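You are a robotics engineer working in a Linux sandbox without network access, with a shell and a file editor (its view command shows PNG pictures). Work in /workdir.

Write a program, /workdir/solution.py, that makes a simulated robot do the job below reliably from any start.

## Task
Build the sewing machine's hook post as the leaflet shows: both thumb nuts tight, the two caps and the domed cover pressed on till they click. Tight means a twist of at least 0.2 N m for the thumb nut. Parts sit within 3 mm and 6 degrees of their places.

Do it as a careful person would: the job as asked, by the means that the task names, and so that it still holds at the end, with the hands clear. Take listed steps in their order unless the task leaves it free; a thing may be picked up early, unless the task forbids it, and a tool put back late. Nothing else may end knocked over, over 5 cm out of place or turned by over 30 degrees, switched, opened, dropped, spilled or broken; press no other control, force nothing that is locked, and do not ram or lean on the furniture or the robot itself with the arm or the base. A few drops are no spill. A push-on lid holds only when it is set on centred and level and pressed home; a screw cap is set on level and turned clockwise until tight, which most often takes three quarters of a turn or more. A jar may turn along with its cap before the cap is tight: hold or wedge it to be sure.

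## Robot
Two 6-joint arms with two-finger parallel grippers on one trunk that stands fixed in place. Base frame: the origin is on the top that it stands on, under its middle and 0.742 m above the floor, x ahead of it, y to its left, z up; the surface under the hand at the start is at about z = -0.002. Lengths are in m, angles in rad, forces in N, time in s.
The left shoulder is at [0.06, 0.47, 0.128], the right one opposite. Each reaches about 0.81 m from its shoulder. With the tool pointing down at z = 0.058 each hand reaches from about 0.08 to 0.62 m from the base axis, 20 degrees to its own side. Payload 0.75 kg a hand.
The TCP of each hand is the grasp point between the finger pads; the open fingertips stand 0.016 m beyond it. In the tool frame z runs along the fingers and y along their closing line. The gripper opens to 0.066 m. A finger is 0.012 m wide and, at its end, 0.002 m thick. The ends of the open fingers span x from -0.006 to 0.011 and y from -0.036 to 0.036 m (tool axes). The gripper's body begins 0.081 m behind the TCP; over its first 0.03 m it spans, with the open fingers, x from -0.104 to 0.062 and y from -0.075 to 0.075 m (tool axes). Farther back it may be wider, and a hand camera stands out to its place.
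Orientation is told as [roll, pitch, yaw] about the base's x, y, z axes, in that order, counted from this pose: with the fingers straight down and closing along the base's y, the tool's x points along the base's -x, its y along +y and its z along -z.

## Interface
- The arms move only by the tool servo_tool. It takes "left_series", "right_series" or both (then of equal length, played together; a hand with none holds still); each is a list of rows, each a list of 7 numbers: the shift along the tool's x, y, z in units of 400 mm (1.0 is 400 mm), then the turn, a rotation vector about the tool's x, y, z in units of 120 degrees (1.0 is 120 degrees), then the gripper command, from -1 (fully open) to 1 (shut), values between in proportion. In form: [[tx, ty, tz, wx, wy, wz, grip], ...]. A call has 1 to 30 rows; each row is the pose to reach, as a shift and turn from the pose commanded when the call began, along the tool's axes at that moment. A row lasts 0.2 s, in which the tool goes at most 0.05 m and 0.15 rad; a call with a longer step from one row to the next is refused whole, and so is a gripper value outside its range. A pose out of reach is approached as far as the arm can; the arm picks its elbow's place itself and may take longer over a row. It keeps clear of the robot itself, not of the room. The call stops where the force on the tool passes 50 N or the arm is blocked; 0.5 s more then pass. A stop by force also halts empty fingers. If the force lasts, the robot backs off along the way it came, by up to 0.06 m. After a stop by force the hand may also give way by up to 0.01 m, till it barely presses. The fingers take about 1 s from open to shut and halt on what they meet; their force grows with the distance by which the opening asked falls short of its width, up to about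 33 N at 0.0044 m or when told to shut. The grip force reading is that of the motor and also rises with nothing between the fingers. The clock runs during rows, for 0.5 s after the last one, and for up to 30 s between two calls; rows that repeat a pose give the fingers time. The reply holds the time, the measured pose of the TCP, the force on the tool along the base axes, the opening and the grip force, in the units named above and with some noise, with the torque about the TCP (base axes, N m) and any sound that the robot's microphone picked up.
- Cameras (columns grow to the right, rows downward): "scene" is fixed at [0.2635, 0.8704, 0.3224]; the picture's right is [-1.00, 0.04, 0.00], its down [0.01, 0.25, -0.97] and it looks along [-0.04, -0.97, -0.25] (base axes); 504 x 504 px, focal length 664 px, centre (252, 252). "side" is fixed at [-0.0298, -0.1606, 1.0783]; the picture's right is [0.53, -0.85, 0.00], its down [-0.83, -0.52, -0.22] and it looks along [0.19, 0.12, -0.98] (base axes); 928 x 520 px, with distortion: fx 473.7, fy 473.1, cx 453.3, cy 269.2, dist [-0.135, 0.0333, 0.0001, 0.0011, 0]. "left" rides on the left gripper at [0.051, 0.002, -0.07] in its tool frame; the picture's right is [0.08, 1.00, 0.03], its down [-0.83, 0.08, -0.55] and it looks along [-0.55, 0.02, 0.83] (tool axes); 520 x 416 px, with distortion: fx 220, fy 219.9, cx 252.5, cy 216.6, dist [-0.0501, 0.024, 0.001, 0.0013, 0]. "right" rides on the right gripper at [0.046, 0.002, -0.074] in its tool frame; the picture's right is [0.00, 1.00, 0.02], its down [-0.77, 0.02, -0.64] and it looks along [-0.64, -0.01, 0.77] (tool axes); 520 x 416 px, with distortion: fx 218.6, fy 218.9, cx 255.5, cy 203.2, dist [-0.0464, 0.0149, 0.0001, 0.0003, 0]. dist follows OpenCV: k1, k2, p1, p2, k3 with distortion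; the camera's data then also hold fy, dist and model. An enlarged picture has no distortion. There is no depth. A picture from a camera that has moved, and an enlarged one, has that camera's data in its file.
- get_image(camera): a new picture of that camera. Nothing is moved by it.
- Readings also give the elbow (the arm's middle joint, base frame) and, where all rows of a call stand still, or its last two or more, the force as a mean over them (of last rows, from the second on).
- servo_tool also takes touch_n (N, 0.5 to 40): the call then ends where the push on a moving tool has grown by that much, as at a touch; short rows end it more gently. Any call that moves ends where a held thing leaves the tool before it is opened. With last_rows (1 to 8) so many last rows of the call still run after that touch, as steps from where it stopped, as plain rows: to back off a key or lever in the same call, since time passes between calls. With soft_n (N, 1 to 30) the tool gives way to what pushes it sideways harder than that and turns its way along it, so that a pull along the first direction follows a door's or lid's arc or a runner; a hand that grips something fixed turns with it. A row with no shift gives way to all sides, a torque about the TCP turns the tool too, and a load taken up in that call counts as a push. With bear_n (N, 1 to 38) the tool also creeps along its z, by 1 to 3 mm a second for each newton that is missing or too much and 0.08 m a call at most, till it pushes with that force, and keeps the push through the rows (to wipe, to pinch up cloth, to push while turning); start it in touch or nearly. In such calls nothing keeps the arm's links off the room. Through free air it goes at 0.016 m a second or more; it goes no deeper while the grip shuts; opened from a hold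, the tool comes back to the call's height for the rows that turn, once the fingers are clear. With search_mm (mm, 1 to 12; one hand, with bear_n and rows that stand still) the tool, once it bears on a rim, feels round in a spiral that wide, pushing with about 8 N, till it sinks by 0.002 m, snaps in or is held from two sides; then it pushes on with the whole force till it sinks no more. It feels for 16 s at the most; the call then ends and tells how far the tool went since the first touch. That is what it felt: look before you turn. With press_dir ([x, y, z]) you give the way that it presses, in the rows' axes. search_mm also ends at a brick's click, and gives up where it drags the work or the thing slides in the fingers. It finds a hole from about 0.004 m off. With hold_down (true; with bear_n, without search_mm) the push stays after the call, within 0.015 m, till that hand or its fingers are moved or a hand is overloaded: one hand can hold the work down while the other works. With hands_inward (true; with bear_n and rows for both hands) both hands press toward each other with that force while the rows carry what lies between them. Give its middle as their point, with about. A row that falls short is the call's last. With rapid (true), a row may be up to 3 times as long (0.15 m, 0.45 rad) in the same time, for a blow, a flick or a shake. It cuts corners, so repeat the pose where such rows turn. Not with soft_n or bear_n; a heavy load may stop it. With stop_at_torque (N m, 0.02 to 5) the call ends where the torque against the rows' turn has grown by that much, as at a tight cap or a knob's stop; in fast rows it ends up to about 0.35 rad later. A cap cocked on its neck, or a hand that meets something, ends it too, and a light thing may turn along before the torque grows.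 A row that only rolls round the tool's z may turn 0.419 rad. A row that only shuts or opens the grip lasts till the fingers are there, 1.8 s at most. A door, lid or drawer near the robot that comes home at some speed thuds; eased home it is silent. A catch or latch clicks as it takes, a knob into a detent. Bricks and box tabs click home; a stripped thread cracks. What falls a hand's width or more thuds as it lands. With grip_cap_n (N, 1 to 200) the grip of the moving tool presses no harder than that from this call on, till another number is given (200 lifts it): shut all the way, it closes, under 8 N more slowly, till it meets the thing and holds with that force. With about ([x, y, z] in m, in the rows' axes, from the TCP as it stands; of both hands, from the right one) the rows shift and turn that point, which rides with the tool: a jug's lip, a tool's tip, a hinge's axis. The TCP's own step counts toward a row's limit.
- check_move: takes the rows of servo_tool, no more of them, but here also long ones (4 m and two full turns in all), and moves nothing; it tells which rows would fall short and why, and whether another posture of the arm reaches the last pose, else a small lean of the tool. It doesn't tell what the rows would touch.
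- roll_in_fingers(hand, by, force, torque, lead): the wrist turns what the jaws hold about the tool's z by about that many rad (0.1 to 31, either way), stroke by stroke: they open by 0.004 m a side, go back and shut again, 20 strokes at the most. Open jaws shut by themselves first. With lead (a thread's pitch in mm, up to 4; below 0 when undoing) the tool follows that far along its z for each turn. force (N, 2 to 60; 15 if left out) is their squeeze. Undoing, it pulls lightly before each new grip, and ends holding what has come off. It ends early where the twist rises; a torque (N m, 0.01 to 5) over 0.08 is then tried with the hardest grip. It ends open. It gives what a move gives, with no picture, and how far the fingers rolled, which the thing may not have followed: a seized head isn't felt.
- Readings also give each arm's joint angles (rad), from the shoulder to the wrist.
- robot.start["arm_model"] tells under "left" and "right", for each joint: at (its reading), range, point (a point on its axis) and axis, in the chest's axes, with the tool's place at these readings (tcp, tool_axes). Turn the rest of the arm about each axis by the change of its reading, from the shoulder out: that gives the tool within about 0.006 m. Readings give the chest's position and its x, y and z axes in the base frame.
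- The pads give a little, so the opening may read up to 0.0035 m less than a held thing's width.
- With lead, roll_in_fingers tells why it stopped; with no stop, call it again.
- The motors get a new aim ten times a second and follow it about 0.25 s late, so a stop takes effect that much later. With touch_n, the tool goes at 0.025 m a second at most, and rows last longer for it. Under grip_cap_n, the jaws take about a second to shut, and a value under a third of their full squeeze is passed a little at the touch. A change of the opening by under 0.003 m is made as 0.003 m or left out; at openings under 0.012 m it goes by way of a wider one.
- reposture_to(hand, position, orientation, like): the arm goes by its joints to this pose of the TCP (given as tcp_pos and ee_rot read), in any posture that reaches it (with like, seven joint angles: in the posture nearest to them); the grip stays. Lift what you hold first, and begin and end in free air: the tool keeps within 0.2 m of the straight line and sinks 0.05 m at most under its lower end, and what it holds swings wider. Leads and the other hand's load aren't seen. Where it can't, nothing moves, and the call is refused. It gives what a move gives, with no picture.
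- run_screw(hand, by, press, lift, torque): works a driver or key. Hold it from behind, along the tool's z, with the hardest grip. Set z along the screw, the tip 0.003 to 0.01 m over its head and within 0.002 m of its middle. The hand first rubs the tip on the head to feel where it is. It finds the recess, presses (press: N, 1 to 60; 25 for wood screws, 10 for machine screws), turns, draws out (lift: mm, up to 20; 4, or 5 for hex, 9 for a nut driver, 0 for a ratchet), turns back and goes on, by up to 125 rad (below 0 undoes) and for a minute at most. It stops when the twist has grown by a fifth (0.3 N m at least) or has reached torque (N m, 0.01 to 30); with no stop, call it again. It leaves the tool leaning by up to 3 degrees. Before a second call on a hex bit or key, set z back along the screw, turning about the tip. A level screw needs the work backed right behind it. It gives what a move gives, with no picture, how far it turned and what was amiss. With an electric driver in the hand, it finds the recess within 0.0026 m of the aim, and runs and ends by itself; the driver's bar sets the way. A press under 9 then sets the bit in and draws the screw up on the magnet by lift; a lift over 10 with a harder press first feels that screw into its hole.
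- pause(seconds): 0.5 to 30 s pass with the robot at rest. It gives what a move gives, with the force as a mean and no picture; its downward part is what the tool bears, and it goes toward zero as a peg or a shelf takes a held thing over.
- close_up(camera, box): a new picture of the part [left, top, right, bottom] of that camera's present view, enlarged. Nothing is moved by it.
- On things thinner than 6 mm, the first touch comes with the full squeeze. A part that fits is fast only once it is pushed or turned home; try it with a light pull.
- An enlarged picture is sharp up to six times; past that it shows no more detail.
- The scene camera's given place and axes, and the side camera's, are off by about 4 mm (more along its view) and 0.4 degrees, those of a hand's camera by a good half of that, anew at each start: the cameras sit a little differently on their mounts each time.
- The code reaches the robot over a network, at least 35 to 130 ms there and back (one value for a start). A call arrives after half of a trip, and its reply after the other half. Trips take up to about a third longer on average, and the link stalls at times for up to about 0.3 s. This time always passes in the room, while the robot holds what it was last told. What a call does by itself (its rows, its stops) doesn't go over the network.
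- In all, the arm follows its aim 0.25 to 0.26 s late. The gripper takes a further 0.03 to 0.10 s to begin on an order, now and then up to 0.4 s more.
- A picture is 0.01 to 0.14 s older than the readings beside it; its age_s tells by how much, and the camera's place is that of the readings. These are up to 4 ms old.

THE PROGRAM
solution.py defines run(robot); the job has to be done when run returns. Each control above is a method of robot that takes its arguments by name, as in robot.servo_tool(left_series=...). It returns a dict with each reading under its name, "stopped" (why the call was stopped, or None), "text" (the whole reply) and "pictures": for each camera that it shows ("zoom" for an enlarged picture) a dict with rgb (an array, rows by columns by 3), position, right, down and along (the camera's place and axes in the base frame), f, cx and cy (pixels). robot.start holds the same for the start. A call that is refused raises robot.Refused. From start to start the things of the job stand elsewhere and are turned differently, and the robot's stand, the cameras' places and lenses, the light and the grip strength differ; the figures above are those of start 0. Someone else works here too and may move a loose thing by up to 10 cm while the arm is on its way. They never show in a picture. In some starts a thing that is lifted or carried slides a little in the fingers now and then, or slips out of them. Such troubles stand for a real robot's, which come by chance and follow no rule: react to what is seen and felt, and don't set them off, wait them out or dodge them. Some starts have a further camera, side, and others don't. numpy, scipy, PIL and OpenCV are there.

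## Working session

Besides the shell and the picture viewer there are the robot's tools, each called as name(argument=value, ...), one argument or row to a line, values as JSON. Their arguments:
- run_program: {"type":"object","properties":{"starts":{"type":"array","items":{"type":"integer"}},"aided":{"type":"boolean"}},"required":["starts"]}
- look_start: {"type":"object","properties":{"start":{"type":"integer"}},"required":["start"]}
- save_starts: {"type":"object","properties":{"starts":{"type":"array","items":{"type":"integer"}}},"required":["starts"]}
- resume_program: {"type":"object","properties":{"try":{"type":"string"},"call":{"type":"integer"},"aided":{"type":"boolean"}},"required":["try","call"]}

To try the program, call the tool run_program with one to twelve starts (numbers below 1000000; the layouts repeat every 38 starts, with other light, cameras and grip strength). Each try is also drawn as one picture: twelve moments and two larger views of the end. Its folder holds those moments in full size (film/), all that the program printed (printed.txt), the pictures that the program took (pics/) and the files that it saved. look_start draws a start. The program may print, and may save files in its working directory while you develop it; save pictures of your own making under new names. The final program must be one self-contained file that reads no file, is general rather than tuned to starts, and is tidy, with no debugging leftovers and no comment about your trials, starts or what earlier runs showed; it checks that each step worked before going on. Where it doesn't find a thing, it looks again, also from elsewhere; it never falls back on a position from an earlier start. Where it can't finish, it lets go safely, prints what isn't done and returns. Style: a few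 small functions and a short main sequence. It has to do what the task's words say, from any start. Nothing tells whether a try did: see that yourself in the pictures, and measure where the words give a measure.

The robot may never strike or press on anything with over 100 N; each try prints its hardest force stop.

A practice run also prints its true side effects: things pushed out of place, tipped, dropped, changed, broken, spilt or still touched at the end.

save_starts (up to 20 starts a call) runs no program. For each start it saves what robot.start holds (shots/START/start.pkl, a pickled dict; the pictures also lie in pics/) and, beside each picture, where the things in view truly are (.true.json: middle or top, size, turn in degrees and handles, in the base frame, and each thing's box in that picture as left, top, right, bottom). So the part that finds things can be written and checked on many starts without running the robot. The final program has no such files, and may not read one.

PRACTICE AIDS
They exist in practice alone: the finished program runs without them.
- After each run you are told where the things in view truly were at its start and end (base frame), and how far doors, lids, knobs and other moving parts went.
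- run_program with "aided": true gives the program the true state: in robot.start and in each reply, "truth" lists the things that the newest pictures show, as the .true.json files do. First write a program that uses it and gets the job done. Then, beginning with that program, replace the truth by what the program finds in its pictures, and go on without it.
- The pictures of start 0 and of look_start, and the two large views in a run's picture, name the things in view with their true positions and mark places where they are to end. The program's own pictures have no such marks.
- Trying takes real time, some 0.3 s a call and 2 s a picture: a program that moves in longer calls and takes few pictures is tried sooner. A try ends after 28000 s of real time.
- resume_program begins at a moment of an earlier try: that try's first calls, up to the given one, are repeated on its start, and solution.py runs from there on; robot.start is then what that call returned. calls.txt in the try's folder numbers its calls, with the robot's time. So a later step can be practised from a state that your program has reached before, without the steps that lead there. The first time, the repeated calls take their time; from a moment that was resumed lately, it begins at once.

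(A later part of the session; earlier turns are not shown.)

```bash
cd /workdir && cat dev/src/a_head.py dev/src/b_shape.py dev/src/c_parts.py dev/src/d_vision.py
```

```text
"""Builds the sewing machine's hook post with two arms and their hand cameras."""
import itertools
from dataclasses import dataclass, replace
import pickle, time, traceback  #D

import cv2
import numpy as np
from numpy.linalg import inv, norm
from scipy.optimize import least_squares
from scipy.spatial import ConvexHull
from scipy.spatial.transform import Rotation

MM, DEG = 1e-3, np.pi / 180
X, Y, Z = np.eye(3)
DOWN = np.diag([-1.0, 1, -1])


class Trouble(Exception):
    """A step did not work out."""


class Lost(Trouble):
    """A part is not where it was thought to be."""


# ---------------------------------------------------------------- poses

def pose(place=(0, 0, 0), turn=(0, 0, 0)):
    """A 4 x 4 pose from a place and a rotation vector or matrix."""
    turn, result = np.asarray(turn, float), np.eye(4)
    result[:3, :3] = turn if turn.ndim == 2 else cv2.Rodrigues(turn)[0]
    result[:3, 3] = place
    return result


def carry(by, points):
    """Points moved by one pose, or by each of a stack of poses."""
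    points = np.asarray(points, float)
    shift = by[..., :3, 3] if points.ndim == 1 else by[..., None, :3, 3]
    return points @ np.swapaxes(by[..., :3, :3], -1, -2) + shift


def gap(a, b):
    """The shift and the rotation vector that lead from pose b to pose a."""
    return np.r_[a[:3, 3] - b[:3, 3], Rotation.from_matrix(a[:3, :3] @ b[:3, :3].T).as_rotvec()]


def nudge(start, step):
    """A pose shifted and turned about its own origin; the reverse of gap."""
    return pose(start[:3, 3] + step[:3], pose(turn=step[3:])[:3, :3] @ start[:3, :3])


def raised(start, height):
    return pose(Z * height) @ start


def between(a, b, pace):
    """Poses that lead straight from a to b, a row apart."""
    step = gap(b, a)
    count = int(max(norm(step[:3]) / pace, norm(step[3:]) / 0.14)) + 1
    return [nudge(a, step * (k + 1) / count) for k in range(count)]


def unit(v):
    return v / np.maximum(norm(v, axis=-1, keepdims=True), 1e-12)


def swing(a, b):
    """The shortest rotation vector that takes direction a to direction b."""
    axis = np.cross(a, b)
    return unit(axis) * np.arctan2(norm(axis), a @ b)


def spread(shift_mm, turn_deg):
    """Six standard deviations of a pose."""
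    return np.r_[np.broadcast_to(shift_mm, 3) * MM, np.broadcast_to(turn_deg, 3) * DEG]


# ---------------------------------------------------------------- shapes

class Shape:
    """Short pieces of edge (middle, run, the two faces' normals) and signed convex solids."""

    def __init__(self, edges, solids):
        self.edges, self.solids = edges, solids

    def __add__(self, other):
        return Shape(np.concatenate([self.edges, other.edges]), self.solids + other.solids)

    def moved(self, by=np.eye(4), scale=1.0):
        edges = self.edges * np.array([scale, scale, 1, 1])[:, None] @ by[:3, :3].T
        edges[:, 0] += by[:3, 3]
        back = inv(by)
        return Shape(edges, [(sign, planes * [1, 1, 1, scale] @ back, carry(by, corners * scale))
                             for sign, planes, corners in self.solids])

    def at(self, *places):
        copies = [self.moved(pose(np.array(p) * MM)) for p in places]
        return sum(copies[1:], copies[0])

    def blank(self):
        """The same bulk with no edges to look for."""
        return Shape(self.edges[:0], self.solids)

    @property
    def corners(self):
        return np.concatenate([corners for _, _, corners in self.solids])

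    def balls(self):
        """Small balls spread over the edges."""
        points = self.edges[:, 0]
        first = np.unique(np.floor(points / (10 * MM)), axis=0, return_index=True)[1]
        return np.c_[points[first], np.full(len(first), MM)]

    def distance(self, points, far):
        """At least how far each point is from the shape, up to far."""
        result, corners = np.full(len(points), far), self.corners
        near = np.flatnonzero(((points > corners.min(0) - far) & (points < corners.max(0) + far)).all(1))
        for sign, planes, corners in self.solids:
            if sign > 0 and len(near):
                middle = corners.mean(0)
                to_ball = norm(points[near] - middle, axis=1) - norm(corners - middle, axis=1).max()
                to_faces = (planes[:, :3] @ points[near].T + planes[:, 3:]).max(0)
                result[near] = np.minimum(result[near], np.maximum(to_ball, to_faces))
        return result

    def facing(self, eye):
        """Which edges show from the eye as an outline or a crease, if nothing hides them."""
        middle, _, one, two = self.edges.transpose(1, 0, 2)
        sight = eye[..., None, :] - middle
        a, b = (sight * one).sum(-1) > 0, (sight * two).sum(-1) > 0
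        return (a != b) | (a & ((one * two).sum(-1) < 0.8))

    def thickness(self, points, eye):
        """How much material lies between each point and the eye."""
        total, length = np.zeros(len(points)), norm(eye - points, axis=1)
        rays = (points - eye) / length[:, None]
        for sign, planes, corners in self.solids:
            middle = corners.mean(0)
            reach = ((middle - eye) ** 2).sum() - ((corners - middle) ** 2).sum(1).max()
            near = np.flatnonzero((rays @ (middle - eye)) ** 2 > reach)
            rate = rays[near] @ planes[:, :3].T + 1e-12
            meet = -(planes[:, :3] @ eye + planes[:, 3]) / rate
            enter = np.where(rate < 0, meet, 0).max(1, initial=0)
            leave = np.minimum(np.where(rate > 0, meet, 9).min(1), length[near])
            total[near] += sign * np.maximum(leave - enter, 0)
        return total


def loft(rings):
    """A skin over rings of corners (mm) that run up the outside and down the inside."""
    rings = np.array(rings, float) * MM
    ahead = np.roll(rings, -1, 1)
    faces = unit(np.cross(ahead[:-1] - rings[1:], ahead[1:] - rings[:-1]))
    heights, lid = rings[:, 0, 2], np.broadcast_to(Z, rings[:1].shape)
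    skin = np.concatenate([lid if heights[0] == heights.max() else -lid, faces,
                           -lid if heights[-1] == heights[0] else lid])
    lines = np.concatenate([np.stack([rings, ahead, skin[:-1], skin[1:]], 2),
                            np.stack([rings[:-1], rings[1:], faces, np.roll(faces, 1, 1)], 2)])
    edges = []
    for a, b, one, two in lines.reshape(-1, 4, 3):
        count = int(norm(b - a) / (2.7 * MM)) + 1 if one @ two < 0.99999 else 0
        edges += [[a + (b - a) * (k + 0.5) / count, (b - a) / count, one, two] for k in range(count)]
    solids = [hull(np.concatenate([low, high]), np.sign(high[0, 2] - low[0, 2]))
              for low, high in zip(rings, rings[1:]) if abs(high[0, 2] - low[0, 2]) > 0.2 * MM]
    return Shape(np.array(edges), solids)


def hull(corners, sign=1):
    return sign, np.unique(ConvexHull(corners).equations.round(7), axis=0), corners


def bulk_of(*clouds):
    """A shape without edges that wraps each cloud of corners."""
    return Shape(np.zeros((0, 4, 3)), [hull(corners) for corners in clouds])


def lathe(*profile, sides=48):
    """A turned shape from (radius, height) pairs."""
    angles = np.arange(sides) * 2 * np.pi / sides
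    return loft([[(-r * np.sin(a), r * np.cos(a), z) for a in angles] for r, z in profile])


def block(*levels, cut=0.0):
    """A box-like shape from (half length, half width, height) levels, its corners cut."""
    def ring(x, y, z):
        half = [(x, cut - y), (x, y - cut), (x - cut, y), (cut - x, y)] if cut else [(x, -y), (x, y)]
        return [(s * u, s * v, z) for s in (1, -1) for u, v in half]
    return loft([ring(*level) for level in levels])


def mark(flat):
    """A painted outline on an upward face."""
    flat.edges[:, 2:] = 0.8 * Z
    return flat


def seam(radius, height):
    """A line around a turned part."""
    ring = lathe((radius, height))
    ring.edges[:, 2:] = 0.8 * unit(ring.edges[:, :1] * [1, 1, 0])
    return ring


# ---------------------------------------------------------------- the parts (mm, at nominal size)

def shaft(length):
    return lathe((3, 0), (4.9, 2), (4.9, 24), (13.3, 24), (13.3, 34), (4.9, 34), (4.9, length - 2), (3, length), sides=32)


HUB = mark(lathe((2.9, 3), sides=16))
PLATE = (block((135, 45, 0), (135, 45, 7)).blank() + block((108, 38, 7), (108, 38, 29), cut=8)
         + (lathe((9, 29), (8.2, 28.3)).blank() + lathe((8.2, 28.3), (8.2, 10))).at((19, 0, 0), (-19, 0, 0))
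         + lathe((3, 29), (3, 47.5), (2, 49.1), sides=24).at((82, 0, 0), (-82, 0, 0))
         + lathe((5.32, 7), (5.32, 11.1), sides=6).at(*itertools.product((122, -122), (28, -28), [0]))
         + mark(block((16.52, 3.74, 29))).at((28.44, -31.71, 0)))

SHAPES = {
    "plate": PLATE,
    "bush": lathe((7.1, 0), (7.95, 0.8), (7.95, 18), (11.5, 18), (11.5, 26.5), (11, 27), (6.2, 27), (5.15, 26), (5.15, 0)),
    "long shaft": shaft(154.5),
    "short shaft": shaft(136),
    "column": block((39, 21, 0), (39, 21, 115), (35.2, 17.2, 114.4), (35.2, 17.2, 0))
    + (block((29, 21, 0), (29, 21, 7.4)).at((68, 0, 0), (-68, 0, 0))
       + lathe((3.45, 7.4), (3.45, 0), sides=24).at((82, 0, 0), (-82, 0, 0))),
    "nut": lathe((9, 0), (9, 13), (13.3, 13), (13.3, 25), (3.3, 25), (3.3, 0)) + mark(lathe((3.3, 25))).at(*[(0, 0, 0)] * 2),
    "head plate": block((34.8, 16.8, 0), (34.8, 16.8, 6)).blank() + block((40, 21, 6), (40, 21, 16), cut=2)
    + block((13, 18, 16), (13, 18, 30), (4.5, 14.6, 30), (3.5, 13.6, 29), (3.5, 13.6, 19)).at((-22, 0, 0))
    + lathe((16.3, 16), (16.3, 20), (12.2, 20), (11.4, 19.2), (11.4, 16), (5.6, 16), (5.6, 0)).at((19, 0, 0)),
    "bearing": lathe((11, 0), (11, 6.5), (10.5, 7), (6.05, 7), (5.25, 6.1), (5.25, 0))
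    + mark(lathe((9.3, 7))) + mark(lathe((7.1, 7))),
    "hook": lathe((16, 0), (16, 15.6), (15.6, 16), (13.85, 16), (13.05, 15.2), (13.05, 11))
    + lathe((2.7, 11), (2.7, 26), (1.7, 27), sides=24) + seam(16, 11),
    "bobbin": lathe((12.5, 0), (12.5, 1.1), (11.9, 1.1), (11.9, 9.9), (12.5, 9.9), (12.4, 11), (3.4, 11), (3.4, 0)),
    "bobbin cap": lathe((13.5, 0), (13.5, 8)) + lathe((13.4, 8), (4, 9), sides=16).blank(),
    "wheel": lathe((12.7, -3), (12.7, 3)) + HUB + HUB.moved(pose(turn=X * np.pi)),
    "needle cap": block((13, 18, 0), (13, 18, 14.4), (3.95, 14, 14.4), (3.95, 14, 0))
    + mark(lathe((1.25, 14.4), sides=12)).at((8.5, 0, 0), (-8.5, 0, 0)),
    "dome": lathe((20.8, 0), (20.8, 40.1), (19, 45.5), (15.3, 49), (9.1, 51.5), (0.1, 52.5),
                  (0.1, 40), (17.1, 40), (17.1, 1.2), (18.35, 0)) + seam(20.8, 40.1),
    "shaft block": block((75, 30, 0), (75, 30, 30)),
    "wheel block": block((30, 25, 0), (30, 25, 14), (3.8, 14, 14), (3.8, 14, 6)),
}

LEAFLET = loft([[(200, 0, 0), (200, 183, 0), (-200, 183, 0), (-200, 0, 0)],
                [(200, 178, 252), (200, 183, 252), (-200, 183, 252), (-200, 178, 252)]])
MATS = block((163, 111, -15), (163, 111, 1)).at((0, 470, 0), (0, -470, 0)).blank()
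TRUNK = (block((100, 100, 0), (100, 100, 21), cut=55).at((60, 470, 0), (60, -470, 0))
         + lathe((72, 0), (72, 85), (55, 150), sides=12).at((60, 470, 0), (60, -470, 0))
         + block((70, 55, 0), (70, 55, 72)).at((-70, 470, 0), (-70, -470, 0))
         + lathe((57, -15), (57, 60), (45, 105), sides=16)
         + lathe((25, 80), (25, 800), sides=8).moved(pose([0.025, 0, 0], -20 * DEG * Y))).blank()
NO_GO = TRUNK + (lathe((113, 0), (113, 92), sides=24) + lathe((65, 92), (65, 230), sides=12)).at((60, 470, 0), (60, -470, 0)).blank()
HEADROOM = block((900, 900, -10), (900, 900, 170)).blank()
FINGERTIP = loft([[(15.4, 2.7, -20), (15.4, 16.4, -20), (-14.7, 19.5, -20), (-14.7, 3.3, -20)],
                  [(8, 0, 16), (8, 1.3, 16), (-2, 1.3, 16), (-2, 0, 16)]])
FINGERTIP.edges = FINGERTIP.edges[FINGERTIP.edges[:, 0, 2] > -15 * MM]
FINGER = loft([[(28, 5, -55), (28, 28, -55), (-29, 28, -55), (-29, 5, -55)],
               [(28, 4, -40), (28, 27, -40), (-24, 27, -40), (-24, 4, -40)],
               [(18.5, 3, -30), (18.5, 24, -30), (-20, 24, -30), (-20, 3, -30)],
               [(8.7, -0.5, 16.5), (8.7, 2, 16.5), (-2.7, 2, 16.5), (-2.7, -0.5, 16.5)]]).blank()


def both_fingers(finger, opening):
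    one = finger.moved(pose(Y * opening / 2))
    return one + one.moved(np.diag([1.0, -1, 1, 1]))


# ---------------------------------------------------------------- seeing

class View:
    """An undistorted picture, the pose of its camera, and what stands in its way."""

    def __init__(self, picture, camera, screens=()):
        self.rgb, self.f, self.camera = picture["rgb"], picture["f"], camera
        self.centre = np.array([picture["cx"], picture["cy"]]) - 0.5
        self.size = np.array(self.rgb.shape[1::-1])
        self.screens = [s.moved(inv(camera)) for s in screens]
        self.tone = cv2.GaussianBlur(self.rgb.astype(np.float32), (0, 0), 0.6)
        self.maps = {}

    @property
    def eye(self):
        return self.camera[:3, 3]

    def project(self, points):
        local = (points - self.eye) @ self.camera[:3, :3]
        return local[..., :2] / np.maximum(local[..., 2:], MM) * self.f + self.centre

    def hit(self, pixel, point, normal=Z):
        """Where a pixel's ray meets the plane through a point."""
        ray = self.camera[:3, :3] @ np.r_[(pixel - self.centre) / self.f, 1]
        return self.eye + ray * ((point - self.eye) @ normal) / (ray @ normal)

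    def inside(self, pixels, margin=3):
        return ((pixels > margin) & (pixels < self.size - 1 - margin)).all(-1)

    def shows(self, points, shapes):
        """Which points lie in the picture and are hidden by none of the shapes."""
        seen = self.inside(self.project(points))
        for screen in self.screens:
            seen[seen] = screen.thickness(carry(inv(self.camera), points[seen]), np.zeros(3)) < 0.5 * MM
        for shape in shapes:
            seen[seen] = shape.thickness(points[seen], self.eye) < 0.5 * MM
        return seen

    def visible(self, shape, others=()):
        seen = shape.facing(self.eye)
        seen[seen] = self.shows(shape.edges[seen, 0], [shape, *others])
        return seen

    def strokes(self, middle, run):
        """Pixel, direction and length in the picture of pieces of edge."""
        step = self.project(middle + run / 2) - self.project(middle - run / 2)
        return self.project(middle), unit(step), norm(step, axis=-1)

    def crossings(self, pixels, along, reach):
        """Offsets and strengths of the picture's edges across each stroke."""
        steps = np.arange(-reach - 2, reach + 3)
        line = pixels[:, None] + steps[:, None] * (along[:, None, ::-1] * [-1, 1])
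        left, middle, right = (cv2.remap(self.tone, (line + k * along[:, None]).astype(np.float32), None,
                                         cv2.INTER_LINEAR, borderMode=cv2.BORDER_REPLICATE) for k in (-2, 0, 2))
        mean = (left + middle + right) / 3
        slope = norm(mean[:, 2:] - mean[:, :-2], axis=2) / 2
        askew = norm(right - left, axis=2)[:, 2:-2] / 4
        before, here, after = slope[:, :-2], slope[:, 1:-1], slope[:, 2:]
        peak = (here >= before) & (here > after)
        offset = steps[2:-2] + peak * (after - before) / np.maximum(4 * here - 2 * before - 2 * after, 1e-6)
        faint = FAINT * (mean[:, 2:-2].mean(2) + 20)
        return offset, peak * here ** 2 / (here ** 2 + faint + 4 * askew ** 2)


FAINT = 0.06


@dataclass
class Match:
    pose: np.ndarray
    quality: float
    information: np.ndarray
    length: float


def fit(views, shape, start, doubt, others=(), blur=6.0):
    """Refine a shape's pose until its edges lie on those of the pictures.

    doubt holds the start pose's standard deviations along and about the shape's own axes.
    """
    now, prior = start, np.diag(np.asarray(doubt, float) ** -2)
    finest = max(0.8, 0.2 * MM * views[0].f / norm(views[0].eye - start[:3, 3]))
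    widths = np.geomspace(blur, finest, max(2, int(np.log2(blur) * 1.5) + 1))
    for stage, width in enumerate(widths):
        if stage in (0, len(widths) // 2):
            placed = shape.moved(now)
            chosen = [(v, shape.edges[v.visible(placed, others)]) for v in views]
        probes = [Probe(v, edges, now, int(3 * width) + 2) for v, edges in chosen if len(edges) > 5]
        if not probes:
            return Match(start, 0.0, np.zeros((6, 6)), 0.0)
        for _ in range(4):
            slopes, misses, weights, lengths = map(np.concatenate, zip(*(p.pull(now, width) for p in probes)))
            pulls = slopes.T * weights * np.minimum(lengths, 12) / 12 / width ** 2
            information = pulls @ slopes
            step = np.linalg.solve(information + prior, pulls @ misses + prior @ gap(inv(now) @ start, np.eye(4)))
            now = now @ pose(step[:3], step[3:])
    return Match(now, weights @ lengths / lengths.sum(), information, lengths.sum())


class Probe:
    """The edges that one picture offers near those of a shape."""

    def __init__(self, view, edges, start, reach):
        self.view, self.points = view, edges[:, 0]
        self.pixels, along, self.lengths = view.strokes(carry(start, self.points), edges[:, 1] @ start[:3, :3].T)
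        self.across = along[:, ::-1] * [-1, 1]
        self.offsets, self.strengths = view.crossings(self.pixels, along, reach)

    def pull(self, now, width):
        """For each piece of edge: its slope against the pose, its miss, its weight and its length."""
        view, rows = self.view, np.arange(len(self.points))
        relative = inv(view.camera) @ now
        local = carry(relative, self.points)
        depth = np.maximum(local[:, 2:], MM)
        flat = local[:, :2] / depth
        misses = self.offsets - ((flat * view.f + view.centre - self.pixels) * self.across).sum(1)[:, None]
        weights = self.strengths * np.exp(-0.5 * (misses / (1.3 * width)) ** 2)
        best = weights.argmax(1)
        slope = np.c_[self.across, -(self.across * flat).sum(1)] * view.f / depth @ relative[:3, :3]
        return np.c_[slope, np.cross(self.points, slope)], misses[rows, best], weights[rows, best], self.lengths


def camera_pose(picture):
    axes = np.column_stack([picture[k] for k in ("right", "down", "along")])
    return pose(picture["position"], Rotation.from_matrix(axes).as_matrix())


def overlay(view, shapes, others=(), k=1):  #D
    im = np.ascontiguousarray((255 * (view.rgb[..., ::-1] / 255.) ** 0.7).astype(np.uint8))  #D
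    im = cv2.resize(im, None, fx=k, fy=k, interpolation=cv2.INTER_CUBIC)  #D
    for i, s in enumerate(shapes):  #D
        e = s.edges[view.visible(s, [o for o in [*shapes, *others] if o is not s])]  #D
        for a, b in zip(view.project(e[:, 0] - e[:, 1] * .2), view.project(e[:, 0] + e[:, 1] * .2)):  #D
            cv2.line(im, tuple((((a + .5) * k - .5) * 16).astype(int)), tuple((((b + .5) * k - .5) * 16).astype(int)), [(0, 0, 255), (255, 0, 255), (0, 255, 255), (255, 128, 0)][i % 4], 1, cv2.LINE_AA, 4)  #D
    return im  #D


def edge_map(view, slack):
    """How well each of eight directions matches an edge, on a grid that is slack pixels wide."""
    if slack not in view.maps:
        small = cv2.resize(view.tone, None, fx=1 / slack, fy=1 / slack, interpolation=cv2.INTER_AREA)
        dx, dy = (cv2.Sobel(small, -1, *order) / 8 for order in ((1, 0), (0, 1)))
        energy = [((dy * np.cos(a) - dx * np.sin(a)) ** 2).sum(2) for a in np.arange(8, dtype=np.float32) * np.pi / 8]
        faint = 3 * FAINT * (small.mean(2) + 20)
        view.maps[slack] = np.array([cv2.GaussianBlur(e / (e + faint + 6 * energy[k - 4]), (0, 0), 0.6)
                                     for k, e in enumerate(energy)])
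    return view.maps[slack]


def sweep(view, shape, guesses, reach, slack, others=(), plane=Z, keep=3):
    """Slide each guessed pose by up to reach pixels along a plane; the best (score, pose) pairs."""
    maps, span = edge_map(view, slack), int(np.ceil(reach / slack))
    maps = np.pad(maps, ((0, 0), (2 * span + 1,) * 2, (2 * span + 1,) * 2), constant_values=0.15)
    windows = np.lib.stride_tricks.sliding_window_view(maps, (2 * span + 1,) * 2, (1, 2))
    results, middle = [], shape.edges[:, 0].mean(0)
    for guess in guesses:
        eye = carry(inv(guess), view.eye)
        edges = shape.edges[shape.facing(eye)]
        lengths = norm(np.cross(edges[:, 1], unit(eye - middle)), axis=1).cumsum()
        edges = edges[np.searchsorted(lengths, np.linspace(0, lengths[-1], 200, endpoint=False))]
        edges = edges[shape.thickness(edges[:, 0], eye) < 0.5 * MM]
        for other in others:
            edges = edges[other.thickness(carry(guess, edges[:, 0]), view.eye) < 0.5 * MM]
        pixels, along, _ = view.strokes(carry(guess, edges[:, 0]), edges[:, 1] @ guess[:3, :3].T)
        direction = np.rint(np.arctan2(along[:, 1], along[:, 0]) * 8 / np.pi).astype(int) % 8
        u, v = np.clip((pixels + 0.5) // slack + span + 1, 0, np.array(windows.shape[2:0:-1]) - 1).astype(int).T
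        scores = windows[direction, v, u].sum(0) / (len(u) + 3)
        shift = (np.array(np.unravel_index(scores.argmax(), scores.shape))[::-1] - span) * slack
        old = carry(guess, middle)
        results.append((scores.max(), pose(view.hit(view.project(old) + shift, old, plane) - old) @ guess))
    return sorted(results, key=lambda r: -r[0])[:keep]
```

```bash
cd /workdir && cat dev/src/e_arm.py dev/src/f_bench.py
```

```text
# ---------------------------------------------------------------- one arm

WIDE = 66 * MM
STIFFNESS = np.array([43, 265, 227, 78, 37, 10.4])
ROW_UNITS = np.repeat([0.4, 120 * DEG], 3)
FINGER_BALLS = np.array([(x, y, z, r) for xs, y, z, r in [
    ((-3.5, 1.5, 6.5), 1.7, 14.3, 1.7), ((-3, 7), 3, 9, 3), ((-2, 7), 6, 0, 5), ((-5, 8), 10, -12, 7),
    ((-9, 9), 13, -27, 9), ((-17, 0, 17), 16, -46, 11), ((-9, 9), 17, -65, 11)] for x in xs]) * MM
HAND_BALLS = np.array([(x, y, -83, 11) for x in (-9, 9) for y in range(-66, 67, 22)]
                      + [(x, y, -96, 6) for x in (-26, 26) for y in (-50, -25, 0, 25, 50)]
                      + [(51, 0, -82, 14), (-93, 0, -113, 25), (-66, 0, -120, 22), (-10, 0, -120, 28),
                         (0, 0, -160, 34), (0, 0, -200, 34)]) * MM


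def turns(axis, angles):
    return Rotation.from_rotvec(np.reshape(angles, (-1, 1)) * axis).as_matrix().reshape(*np.shape(angles), 3, 3)


class Arm:
    """An arm and its camera. Poses are true ones; the errors of the readings are kept apart."""

    def __init__(self, robot, side):
        self.robot, self.side, self.clicks = robot, side, 0
        model, used = robot.start["arm_model"][side], [0, 1, 3, 4, 5, 6]
        points = np.array([model["point"][k] for k in (1, 3, 5)] + [model["tcp"]]) + robot.start["chest position"]
        self.shoulder, self.links = points[0], norm(np.diff(points, axis=0), axis=1)
        self.note(robot.start)
        zero = (self.solve(self.read) - np.array(model["at"])[used]) * [0, 1, 1, 0, 1, 0]
        self.limits = np.array(model["range"])[used].T + zero + [[0.12], [-0.12]]
        self.limits[0, [2, 4]] = 0.42, 0.25
        self.lens = robot.start["pictures"][side]
        self.given_mount = self.mount = inv(self.read) @ camera_pose(self.lens)
        self.errors, self.fix = np.zeros((5, 6)), np.eye(4)
        self.aim, self.jaws, self.load, self.grasp = self.read, WIDE, None, None

    def chain(self, joints):
        """Hand poses, elbows and wrists for joint angles."""
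        q = np.moveaxis(joints, -1, 0)
        upper = turns(Z, q[0]) @ turns(Y, q[1])
        fore = upper @ turns(Y, q[2])
        hand = np.broadcast_to(np.eye(4), (*q.shape[1:], 4, 4)).copy()
        hand[..., :3, :3] = fore @ turns(X, q[3]) @ turns(Y, q[4]) @ turns(X, q[5]) @ turns(Y, np.pi / 2)
        elbow = self.shoulder + upper[..., 0] * self.links[0]
        wrist = elbow + fore[..., 0] * self.links[1]
        hand[..., :3, 3] = wrist + hand[..., :3, 2] * self.links[2]
        return hand, elbow, wrist

    def solve(self, hand):
        """Joint angles for hand poses, elbow up."""
        a, b, c = self.links
        x, y, z = np.moveaxis(hand[..., :3, 3] - hand[..., :3, 2] * c - self.shoulder, -1, 0)
        bend = np.arccos(np.clip((x * x + y * y + z * z - a * a - b * b) / (2 * a * b), -1, 1))
        pitch = -np.arctan2(z, np.hypot(x, y)) - np.arctan2(b * np.sin(bend), a + b * np.cos(bend))
        m = turns(Y, -pitch - bend) @ turns(Z, -np.arctan2(y, x)) @ hand[..., :3, :3] @ turns(Y, -np.pi / 2)
        return np.stack([np.arctan2(y, x), pitch, bend, np.arctan2(m[..., 1, 0], -m[..., 2, 0]),
                         np.arccos(np.clip(m[..., 0, 0], -1, 1)), np.arctan2(m[..., 0, 1], m[..., 0, 2])], -1)

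    def ease(self, joints):
        """How far (rad) the joints are from their limits."""
        return np.minimum(joints - self.limits[0], self.limits[1] - joints).min(-1)

    def error(self, q):
        return sum(e * term for e, term in zip(self.errors, (1, np.sin(q), np.cos(q), np.sin(2 * q), np.cos(2 * q))))

    def true(self, read):
        q = self.solve(read)
        return self.fix @ self.chain(q + self.error(q))[0]

    def as_read(self, hand):
        """The joint readings that go with a hand pose."""
        q = self.solve(inv(self.fix) @ hand)
        return q - self.error(q - self.error(q))

    @property
    def lag(self):
        """How far the joints trail their aim."""
        return self.solve(self.aim) - self.solve(self.read)

    def give(self, point):
        """How the aim for a point of the hand must shift and turn, per metre down, for it to press straight down."""
        q, at = self.solve(self.hand), pose(point)
        slopes = np.array([gap(hand @ at, self.hand @ at) for hand in self.chain(q + 1e-4 * np.eye(6))[0]])
        step = slopes[:, 2] / STIFFNESS @ slopes
        return -step / step[2]

    def trimmed(self, goal, point):
        """The goal, tipped a little about a point, so that the wrist rather than the sticky big joints makes small moves."""
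        tip, wrist = carry(goal, point), -self.links[2] * Z
        lever, outward = carry(goal, wrist) - tip, unit((carry(goal, wrist) - self.shoulder) * [1, 1, 0])
        turn = np.cross(lever, outward) * (carry(self.hand, wrist) - tip - lever).dot(outward) / (lever @ lever)
        return pose(tip, unit(turn) * min(norm(turn), 0.7 * DEG)) @ pose(-tip) @ goal

    @property
    def hand(self):
        return self.true(self.read)

    @property
    def opening(self):
        return self.reply[self.side + "_width"]

    @property
    def force(self):
        return np.array(self.reply.get(self.side + "_mean force", self.reply[self.side + "_force"]))

    @property
    def torque(self):
        return np.array(self.reply[self.side + "_ft_torque"])

    def balls(self, joints, opening, load=None):
        """Centres and radii of balls that fill the fingers, the hand, the load and the forearm."""
        finger = FINGER_BALLS + [0, opening / 2, 0, 0]
        local = np.concatenate([np.c_[finger, finger * [1, -1, 1, 1]].reshape(-1, 4), HAND_BALLS] + ([load.balls()] if load else []))
        hand, elbow, wrist = self.chain(joints)
        forearm = np.moveaxis(np.linspace(elbow, wrist, 6, endpoint=False), 0, -2)
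        return np.concatenate([carry(hand, local[:, :3]), forearm], -2), np.r_[local[:, 3], [40 * MM] * 6]

    def bulk(self, whole=True, hand=None):
        """The arm as an obstacle, with or without its hand."""
        hand, elbow, wrist = self.chain(self.solve(self.hand if hand is None else hand))
        cube = np.array(list(itertools.product((-1, 1), repeat=3))) * 35 * MM
        outline = carry(hand, np.array([(x, y * s, z) for s in (-1, 1) for x, y, z in [
            (0, 38, 16), (28, 60, -45), (-28, 60, -45), (65, 10, -80), (20, 75, -85), (-20, 75, -85),
            (-115, 22, -95), (-115, 22, -135), (35, 35, -220), (-35, 35, -220)]]) * MM)
        return bulk_of(np.r_[self.shoulder + cube, elbow + cube], np.r_[elbow + cube, wrist + cube], *[outline] * whole)

    def call(self, control, **arguments):
        """Use one of the robot's controls, and count the clicks that are heard meanwhile."""
        try:
            reply = control(**arguments)
        except self.robot.Refused as refusal:
            raise Trouble(f"the robot refused: {refusal}") from refusal
        self.clicks += any(sound in reply["text"] for sound in ("click", "snap"))
        DBG.log('heard', reply['text'].split('heard')[1][:30]) if 'heard' in reply['text'] else 0  #D
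        return reply

    def note(self, reply):
        self.reply = reply
        turn = Rotation.from_euler("xyz", reply[self.side + "_ee_rot"]).as_matrix() @ DOWN
        self.read = pose(reply[self.side + "_tcp_pos"], turn)

    def send(self, poses, hold=0, lag=None, **options):
        """Lead the hand through the poses, the joints' aim keeping its lead or taking a new one; False if stopped short."""
        lags = np.linspace(self.lag, self.lag if lag is None else lag, len(poses) + 1)[1:]
        aims = [self.aim, *self.chain(self.as_read(np.array(poses)) + lags)[0]]
        aims = [p for a, b in zip(aims, aims[1:]) for p in between(a, b, 45 * MM)]
        while aims:
            steps = (gap(inv(self.aim) @ p, np.eye(4)) / ROW_UNITS for p in aims[:30 - hold])
            rows = [[*map(float, step), float(np.clip(1 - 2 * self.jaws / WIDE, -1, 1))]
                    for step in itertools.takewhile(lambda s: norm(s[:3]) < 1 and norm(s[3:]) < 1, steps)]
            aim, aims = aims[len(rows) - 1], aims[len(rows):]
            rows += rows[-1:] * (0 if aims else hold)
            self.note(self.call(self.robot.servo_tool, **{self.side + "_series": rows}, **options))
            stopped = self.reply["stopped"] or "out of reach" in self.reply["text"]
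            self.aim = self.read if stopped else aim
            DBG.call(self, len(rows), options)  #D
            if self.load and self.opening < 2 * MM:
                name, self.load = self.load.name, None
                raise Lost(f"the {name} has slipped out of the fingers")
            if stopped:
                return False
        return True

    def slide(self, goal, pace=20 * MM, **options):
        """Go straight to a pose, by about so much a row, starting and ending softly."""
        start = self.hand
        shares = np.sin(np.linspace(0, np.pi / 2, len(between(start, goal, pace)) * 3 // 2 + 4)[1:]) ** 2
        return self.send([nudge(start, gap(goal, start) * share) for share in shares], **options)

    def settle(self, goal, slack, point=np.zeros(3), below=2.5 * MM):
        """Come down on a pose, making up for the joints' friction until a point of the hand is within slack."""
        at = pose(point)
        for attempt in range(12):
            miss = gap(self.trimmed(goal, point) @ at, self.hand @ at)
            DBG.log('  settle', miss * 1e3, self.force, self.lag * 1e3) if slack < MM else 0  #D
            if norm(miss[:2]) < slack * (1 + attempt / 10) and -slack < miss[2] < below and norm(miss[3:]) < 15 * slack:
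                return
            if norm(miss[:3]) > 8 * MM:
                miss = gap(goal @ at, self.hand @ at)
            miss[:2] *= 0.8 if attempt else 1
            miss[2] = miss[2] * (miss[2] > below) if miss[2] > 0 else min(0.8 * miss[2], miss[2] + 2 * MM)
            if not self.slide(nudge(self.hand @ at, miss) @ inv(at), 6 * MM):
                raise Trouble("the hand was stopped short")
        if norm(gap(goal @ at, self.hand @ at)[:3]) > 3 * slack + below:
            raise Trouble("the hand does not get to its place")

    def set_jaws(self, opening, **options):
        self.jaws = opening
        self.send([self.hand], **options)

    def close_up(self, low, high):
        box = [int(round(v)) for v in (*low, *high)]
        picture = self.call(self.robot.close_up, camera=self.side, box=box)["pictures"]["zoom"]
        self.read = camera_pose(picture) @ inv(self.given_mount)
        return picture

    def view(self, picture):
        return View(picture, self.hand @ self.mount, [both_fingers(FINGER, self.opening).moved(self.hand)])

    def look(self, points=None, margin=12.0):
        """An enlarged picture of the points, or of all that the camera sees."""
        size = np.array(self.lens["rgb"].shape[1::-1])
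        low, high = np.zeros(2), size
        if points is not None:
            local = carry(inv(self.hand @ self.mount), points)
            flat = local[:, :2] / np.maximum(local[:, 2:], MM)
            square = np.minimum((flat ** 2).sum(1, keepdims=True), 2.5)
            bent = flat * (1 + self.lens["dist"][0] * square + self.lens["dist"][1] * square ** 2)
            pixels = bent * self.lens["f"] + [self.lens["cx"], self.lens["cy"]]
            low, high = np.clip(pixels.min(0) - margin, 0, size), np.clip(pixels.max(0) + margin, 0, size)
        half = size * np.clip(((high - low) / size).max(), 1 / 6, 1) / 2
        middle = np.clip((low + high) / 2, half, size - half)
        return self.view(self.close_up(middle - half, middle + half))

    def look_around(self):
        """All that the camera sees, pieced together from nine enlarged pictures at one exposure."""
        size, whole = np.array(self.lens["rgb"].shape[1::-1]), {key: 3 * self.lens[key] for key in ("f", "cx", "cy")}
        canvas = np.zeros((*3 * size[::-1], 3), np.uint8)
        for corner, share in [((0, 0), 1), *((c, 0.36) for c in itertools.product((0, 0.32, 0.64), repeat=2))]:
            tile = self.close_up(size * corner, size * corner + share * size)
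            k = whole["f"] / tile["f"]
            warp = np.c_[k * np.eye(2), [whole[key] - 0.5 - k * (tile[key] - 0.5) for key in ("cx", "cy")]]
            piece, cover = (cv2.warpAffine(image, warp, 3 * size) for image in (tile["rgb"], np.ones(tile["rgb"].shape[:2])))
            piece, old = piece[cover > 0.99], canvas[cover > 0.99]
            canvas[cover > 0.99] = 0.8 * piece if share == 1 else np.minimum(piece * old.mean(0) / piece.mean(0) + 0.5, 255)
        return self.view(dict(whole, rgb=canvas))


# ---------------------------------------------------------------- the bench

@dataclass(eq=False)
class Thing:
    name: str
    shape: Shape
    pose: np.ndarray
    seat: np.ndarray = None
    rise: float = 25 * MM

    @property
    def body(self):
        return self.shape.moved(self.pose)

    @property
    def middle(self):
        corners = self.shape.corners
        return carry(self.pose, (corners.min(0) + corners.max(0)) / 2)


class Bench:
    """What is known of the work: the plate, the parts on it, and the loose things around it."""

    def __init__(self, robot):
        if RESUME: return  #D
        self.arms = [Arm(robot, side) for side in ("left", "right")]
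        self.random = np.random.default_rng(0)
        self.scale, self.origin, self.leaflet = 1.0, None, None
        self.built, self.loose, self.sightings, self.letdowns = [], [], [], []
        self.unseen = [HEADROOM]

    @property
    def level(self):
        return self.origin[2, 3]

    def shape(self, name):
        return SHAPES[name].moved(scale=self.scale)

    def obstacles(self, arm, but=()):
        room = block((900, 700, -50), (900, 700, 0)) + block((900, 50, 0), (900, 50, 900)).at((0, 425, 0))
        leaflet = self.leaflet or LEAFLET.moved(self.origin @ pose(0.14 * Y), 1.25)
        things = [t.body for t in self.built + self.loose if t not in but]
        return [room.moved(self.origin), leaflet, NO_GO, *self.unseen, *things,
                *(other.bulk() for other in self.arms if arm and other is not arm)]


def gaps(arm, joints, obstacles, opening=WIDE, load=None):
    """The room around each ball of the arm and its load, in each posture."""
    centres, radii = arm.balls(joints, opening, load)
    points = centres.reshape(-1, 3)
    distance = np.min([shape.distance(points, 0.08) for shape in obstacles], axis=0)
    return distance.reshape(centres.shape[:-1]) - radii


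def clearance(*args):
    return gaps(*args).min(-1)


def route(bench, arm, goal):
    """A smooth way through joint space to a hand pose that keeps clear of everything."""
    ends = arm.solve(np.array([arm.hand, goal]))
    obstacles = bench.obstacles(arm, [arm.load])
    load = arm.load.shape.moved(arm.grasp) if arm.load else None
    t = np.linspace(0, 1, 41)[:, None]
    line, waves = ends[0] + t * (ends[1] - ends[0]), np.sin(np.pi * t * [1, 2, 3])
    at_ends, eased = clearance(arm, ends, obstacles, arm.opening, load), min(0, arm.ease(ends).min())

    def judge(bends):
        joints = line + waves @ bends
        hands = arm.chain(joints)[0][..., :3, 3]
        away = norm(hands[:, :, None] - hands[:, None, [0, -1]], axis=-1)
        wanted = np.minimum(30 * MM, (at_ends + 0.15 * away).min(-1))
        lack = np.maximum(wanted - clearance(arm, joints, obstacles, arm.opening, load), 0)
        lack += 0.2 * np.maximum(eased - arm.ease(joints), 0)
        length = (np.diff(joints, axis=1) ** 2 @ [3, 3, 2, 1, 1, 0.5]).sum(1)
        return lack.mean(1) + 0.2 * lack.max(1) + 0.002 * length, lack.max(1)

    bends = np.zeros((7, 3, 6))
    bends[:, :, 1] = -np.outer([0, 0.05, 0.1, 0.2, 0.3, 0.45, 0.6], [1, 0, 0.25])
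    for attempt in range(40):
        cost, lack = judge(bends)
        best, lack = bends[cost.argmin()], lack[cost.argmin()]
        if lack < (2 + 0.2 * attempt) * MM:
            t = np.linspace(0, 1, 400)[:, None]
            DBG.log('route', attempt, lack * 1e3) if attempt > 5 else 0  #D
            return ends[0] + t * (ends[1] - ends[0]) + np.sin(np.pi * t * [1, 2, 3]) @ best
        bends = best + bench.random.normal(size=(16, 3, 6)) * np.linspace(0, 0.25, 16)[:, None, None] / [[1], [2], [3]]
    raise Trouble("no clear way for the arm")


def travel(bench, arm, goal):
    """Bring the hand to a pose by a clear way."""
    arm.fix = np.eye(4)
    for _ in range(3):
        joints = route(bench, arm, goal)
        hands = arm.chain(joints)[0]
        shifts = norm(np.diff(hands[:, :3, 3], axis=0), axis=1)
        twists = norm(np.diff(hands[:, :3, :3], axis=0), axis=(1, 2)) / np.sqrt(2)
        effort = np.r_[0, np.max([shifts / 0.035, twists / 0.13, abs(np.diff(joints, axis=0)).max(1) / 0.16], 0).cumsum()]
        marks = np.linspace(0, effort[-1], int(effort[-1]) + 2)[1:]
        if arm.send(hands[np.searchsorted(effort, marks - 1e-9)], hold=2) or norm(gap(goal, arm.hand)) < 0.03:
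            return
    raise Trouble("the arm was stopped on its way")


def vantages(bench, arm, targets, near, far, slant):
    """Reachable, clear hand poses from which the camera sees each target, so far off the fingers' direction."""
    count = len(targets)
    sight = turns(Y, -slant) @ Z
    lean = Rotation.from_rotvec(bench.random.normal(size=(count, 3)) * [0.45, 0.45, 0]).as_matrix()
    hands = np.tile(np.eye(4), (count, 1, 1))
    hands[:, :3, :3] = lean @ turns(Z, bench.random.uniform(0, 2 * np.pi, count)) @ DOWN @ turns(Y, slant)
    sights = arm.mount[:3, 3] + bench.random.uniform(near, far, (count, 1)) * sight
    hands[:, :3, 3] = targets - np.einsum("nij,nj->ni", hands[:, :3, :3], sights)
    hands = hands[arm.ease(arm.solve(hands)) > 0.1]
    stands = [other.bulk(hand=home(other)) for other in bench.arms if other is not arm]
    return hands[clearance(arm, arm.solve(hands), [*bench.obstacles(None), *stands]) > 25 * MM]


def home(arm):
    return pose(arm.shoulder + [0.2, 0, 0.16], DOWN)


def parked(arm):
    return norm(gap(home(arm), arm.hand)[:3]) < 0.04


def take_turn(bench, arm=None):
    """Clear the bench for one arm: any other folds away in front of its own shoulder."""
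    for other in bench.arms:
        if other is not arm and not parked(other):
            travel(bench, other, home(other))


# ---------------------------------------------------------------- calibration

def find_fingers(arm):
    """Correct the camera's place on the hand by where it sees the fingertips."""
    tips = both_fingers(FINGERTIP, arm.opening)
    view = arm.look(carry(arm.hand, tips.edges[tips.edges[:, 0, 2] > 0, 0]))
    view.screens, ahead = [], view.camera[:3, 2]
    guesses = sweep(view, tips, [pose(ahead * d * MM) @ arm.hand for d in range(-8, 9)], 40, 3, plane=ahead)
    match = max((fit([view], tips, guess, spread(2.5, 0.15)) for _, guess in guesses), key=lambda m: m.quality)
    DBG.log('fingers', arm.side, match.quality, gap(inv(arm.hand) @ match.pose, np.eye(4)) * 1e3)  #D
    if match.quality > 0.55:
        arm.mount = inv(match.pose) @ view.camera
    arm.seen_mount = arm.mount


def find_plate(bench):
    """A first pose of the plate, from whichever hand sees it best."""
    for pitch, x in (0.1, 0.27), (-0.1, 0.27), (0.25, 0.24), (0, 0.33), (0, 0.2):
        matches = []
        for arm in sorted(bench.arms, key=lambda arm: abs(arm.hand[1, 3])):
            side = np.sign(arm.shoulder[1])
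            arm.slide(pose([x, 0.14 * side, 0.29], turns(X, -0.3 * side) @ turns(Y, pitch) @ DOWN), 25 * MM)
            view = arm.look()
            places = [view.hit(view.size * [u, 0.22], np.zeros(3)) for u in (0.25, 0.5, 0.75)]
            guesses = [pose(p, Z * a * DEG) for p in places for a in range(0, 360, 4)]
            for _, guess in sweep(view, PLATE, guesses, 90, 3, keep=6):
                matches += [fit([view], PLATE, guess @ pose(turn=Z * a), spread(20, 4), blur=8) for a in (0, np.pi)]
        best = max(matches, key=lambda m: m.quality * min(m.length / 600, 1))
        DBG.log('plate', best.quality, best.length, gap(best.pose, np.eye(4)))  #D
        if best.quality > 0.65:
            return pose(best.pose[:3, 3], Z * np.arctan2(best.pose[1, 0], best.pose[0, 0]))
    raise Trouble("the base plate is not to be seen")


def sight_plate(bench, arm):
    """Measure the plate from where the hand is, and renew the calibration."""
    plate, first = bench.shape("plate"), sum(s[0] is arm for s in bench.sightings) < 2
    view = arm.look(carry(bench.origin, plate.corners), 40 if first else 5)
    guesses = [bench.origin @ pose(turn=Z * a * DEG) for a in (range(-12, 13, 3) if first else [0])]
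    match = max((fit([view], plate, guess, spread(15, 4 if first else 1.5), blur=8)
                 for _, guess in sweep(view, plate, guesses, 75, 3)), key=lambda m: m.quality)
    DBG.keep('sight', view, pose=match.pose, scale=bench.scale, side=arm.side, read=arm.read, mount=arm.seen_mount)  #D
    DBG.log('sight', arm.side, match.quality, gap(match.pose, bench.origin) * 1e3)  #D
    if match.quality > 0.65:
        weight = np.linalg.cholesky(inv(inv(match.information + np.eye(6)) + np.diag(spread(0.2, 0.05) ** 2))).T
        seen = inv(view.camera) @ match.pose
        bench.sightings.append((arm, arm.read, pose(seen[:3, 3] / bench.scale, seen[:3, :3]), weight))
        adjust(bench)


def adjust(bench):
    """The joint errors, camera mounts, plate pose and size of the parts that best explain all sightings."""
    start, sizes = bench.origin, np.array([0.04, 0.004, 0.004, 0.003, 0.003])[:, None]

    def misfit(x):
        bench.origin, bench.scale = nudge(start, np.r_[x[:3], 0, 0, x[3]] * 0.01), 1 + 0.05 * x[4]
        misses = [x[4:], [(bench.level + 0.005) / 0.006]]
        for arm, own in zip(bench.arms, x[5:].reshape(2, 6, 6)):
            step = own[5] * spread(0.4, 0.25)
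            arm.errors, arm.mount = own[:5] * sizes, pose(step[:3], step[3:]) @ arm.seen_mount
            sightings = [s[1:] for s in bench.sightings if s[0] is arm]
            if sightings:
                reads, seen, weights = map(np.array, zip(*sightings))
                seen[:, :3, 3] *= bench.scale
                off = inv(bench.origin) @ arm.true(reads) @ arm.mount @ seen
                off = np.einsum("nij,nj->ni", weights, np.c_[off[:, :3, 3], Rotation.from_matrix(off[:, :3, :3]).as_rotvec()])
                misses.append((off / (1 + (off / 4) ** 2) ** 0.25).ravel())
        return np.concatenate(misses)

    misfit(least_squares(misfit, np.zeros(77), max_nfev=25).x)
    bench.built = [Thing("plate", bench.shape("plate"), bench.origin, bench.origin)]


def calibrate(bench):
    """Learn where each hand truly is by looking at the plate in many postures."""
    for arm in bench.arms:
        find_fingers(arm)
    bench.origin = find_plate(bench)
    for arm in bench.arms:
        sight_plate(bench, arm)
    for arm in bench.arms:
        take_turn(bench, arm)
        hands = vantages(bench, arm, [bench.origin[:3, 3]] * 1500, 0.22, 0.46, 7 * DEG)
        joints, visited = arm.solve(hands) * [3, 2, 2, 1, 1, 0.4], [arm.solve(arm.hand) * [3, 2, 2, 1, 1, 0.4]]
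        chosen = []
        for _ in range(7):
            chosen.append(norm(joints[:, None] - np.array(visited), axis=2).min(1).argmax())
            visited.append(joints[chosen[-1]])
        for k in sorted(chosen, key=lambda k: joints[k, 5]):
            travel(bench, arm, hands[k])
            sight_plate(bench, arm)
        if sum(s[0] is arm for s in bench.sightings) < 4:
            raise Trouble(f"the {arm.side} hand could not be calibrated")
    DBG.log('calibrated', bench.scale, gap(bench.origin, np.eye(4)) * 1e3, [a.errors[0] * 1e3 for a in bench.arms])  #D
```

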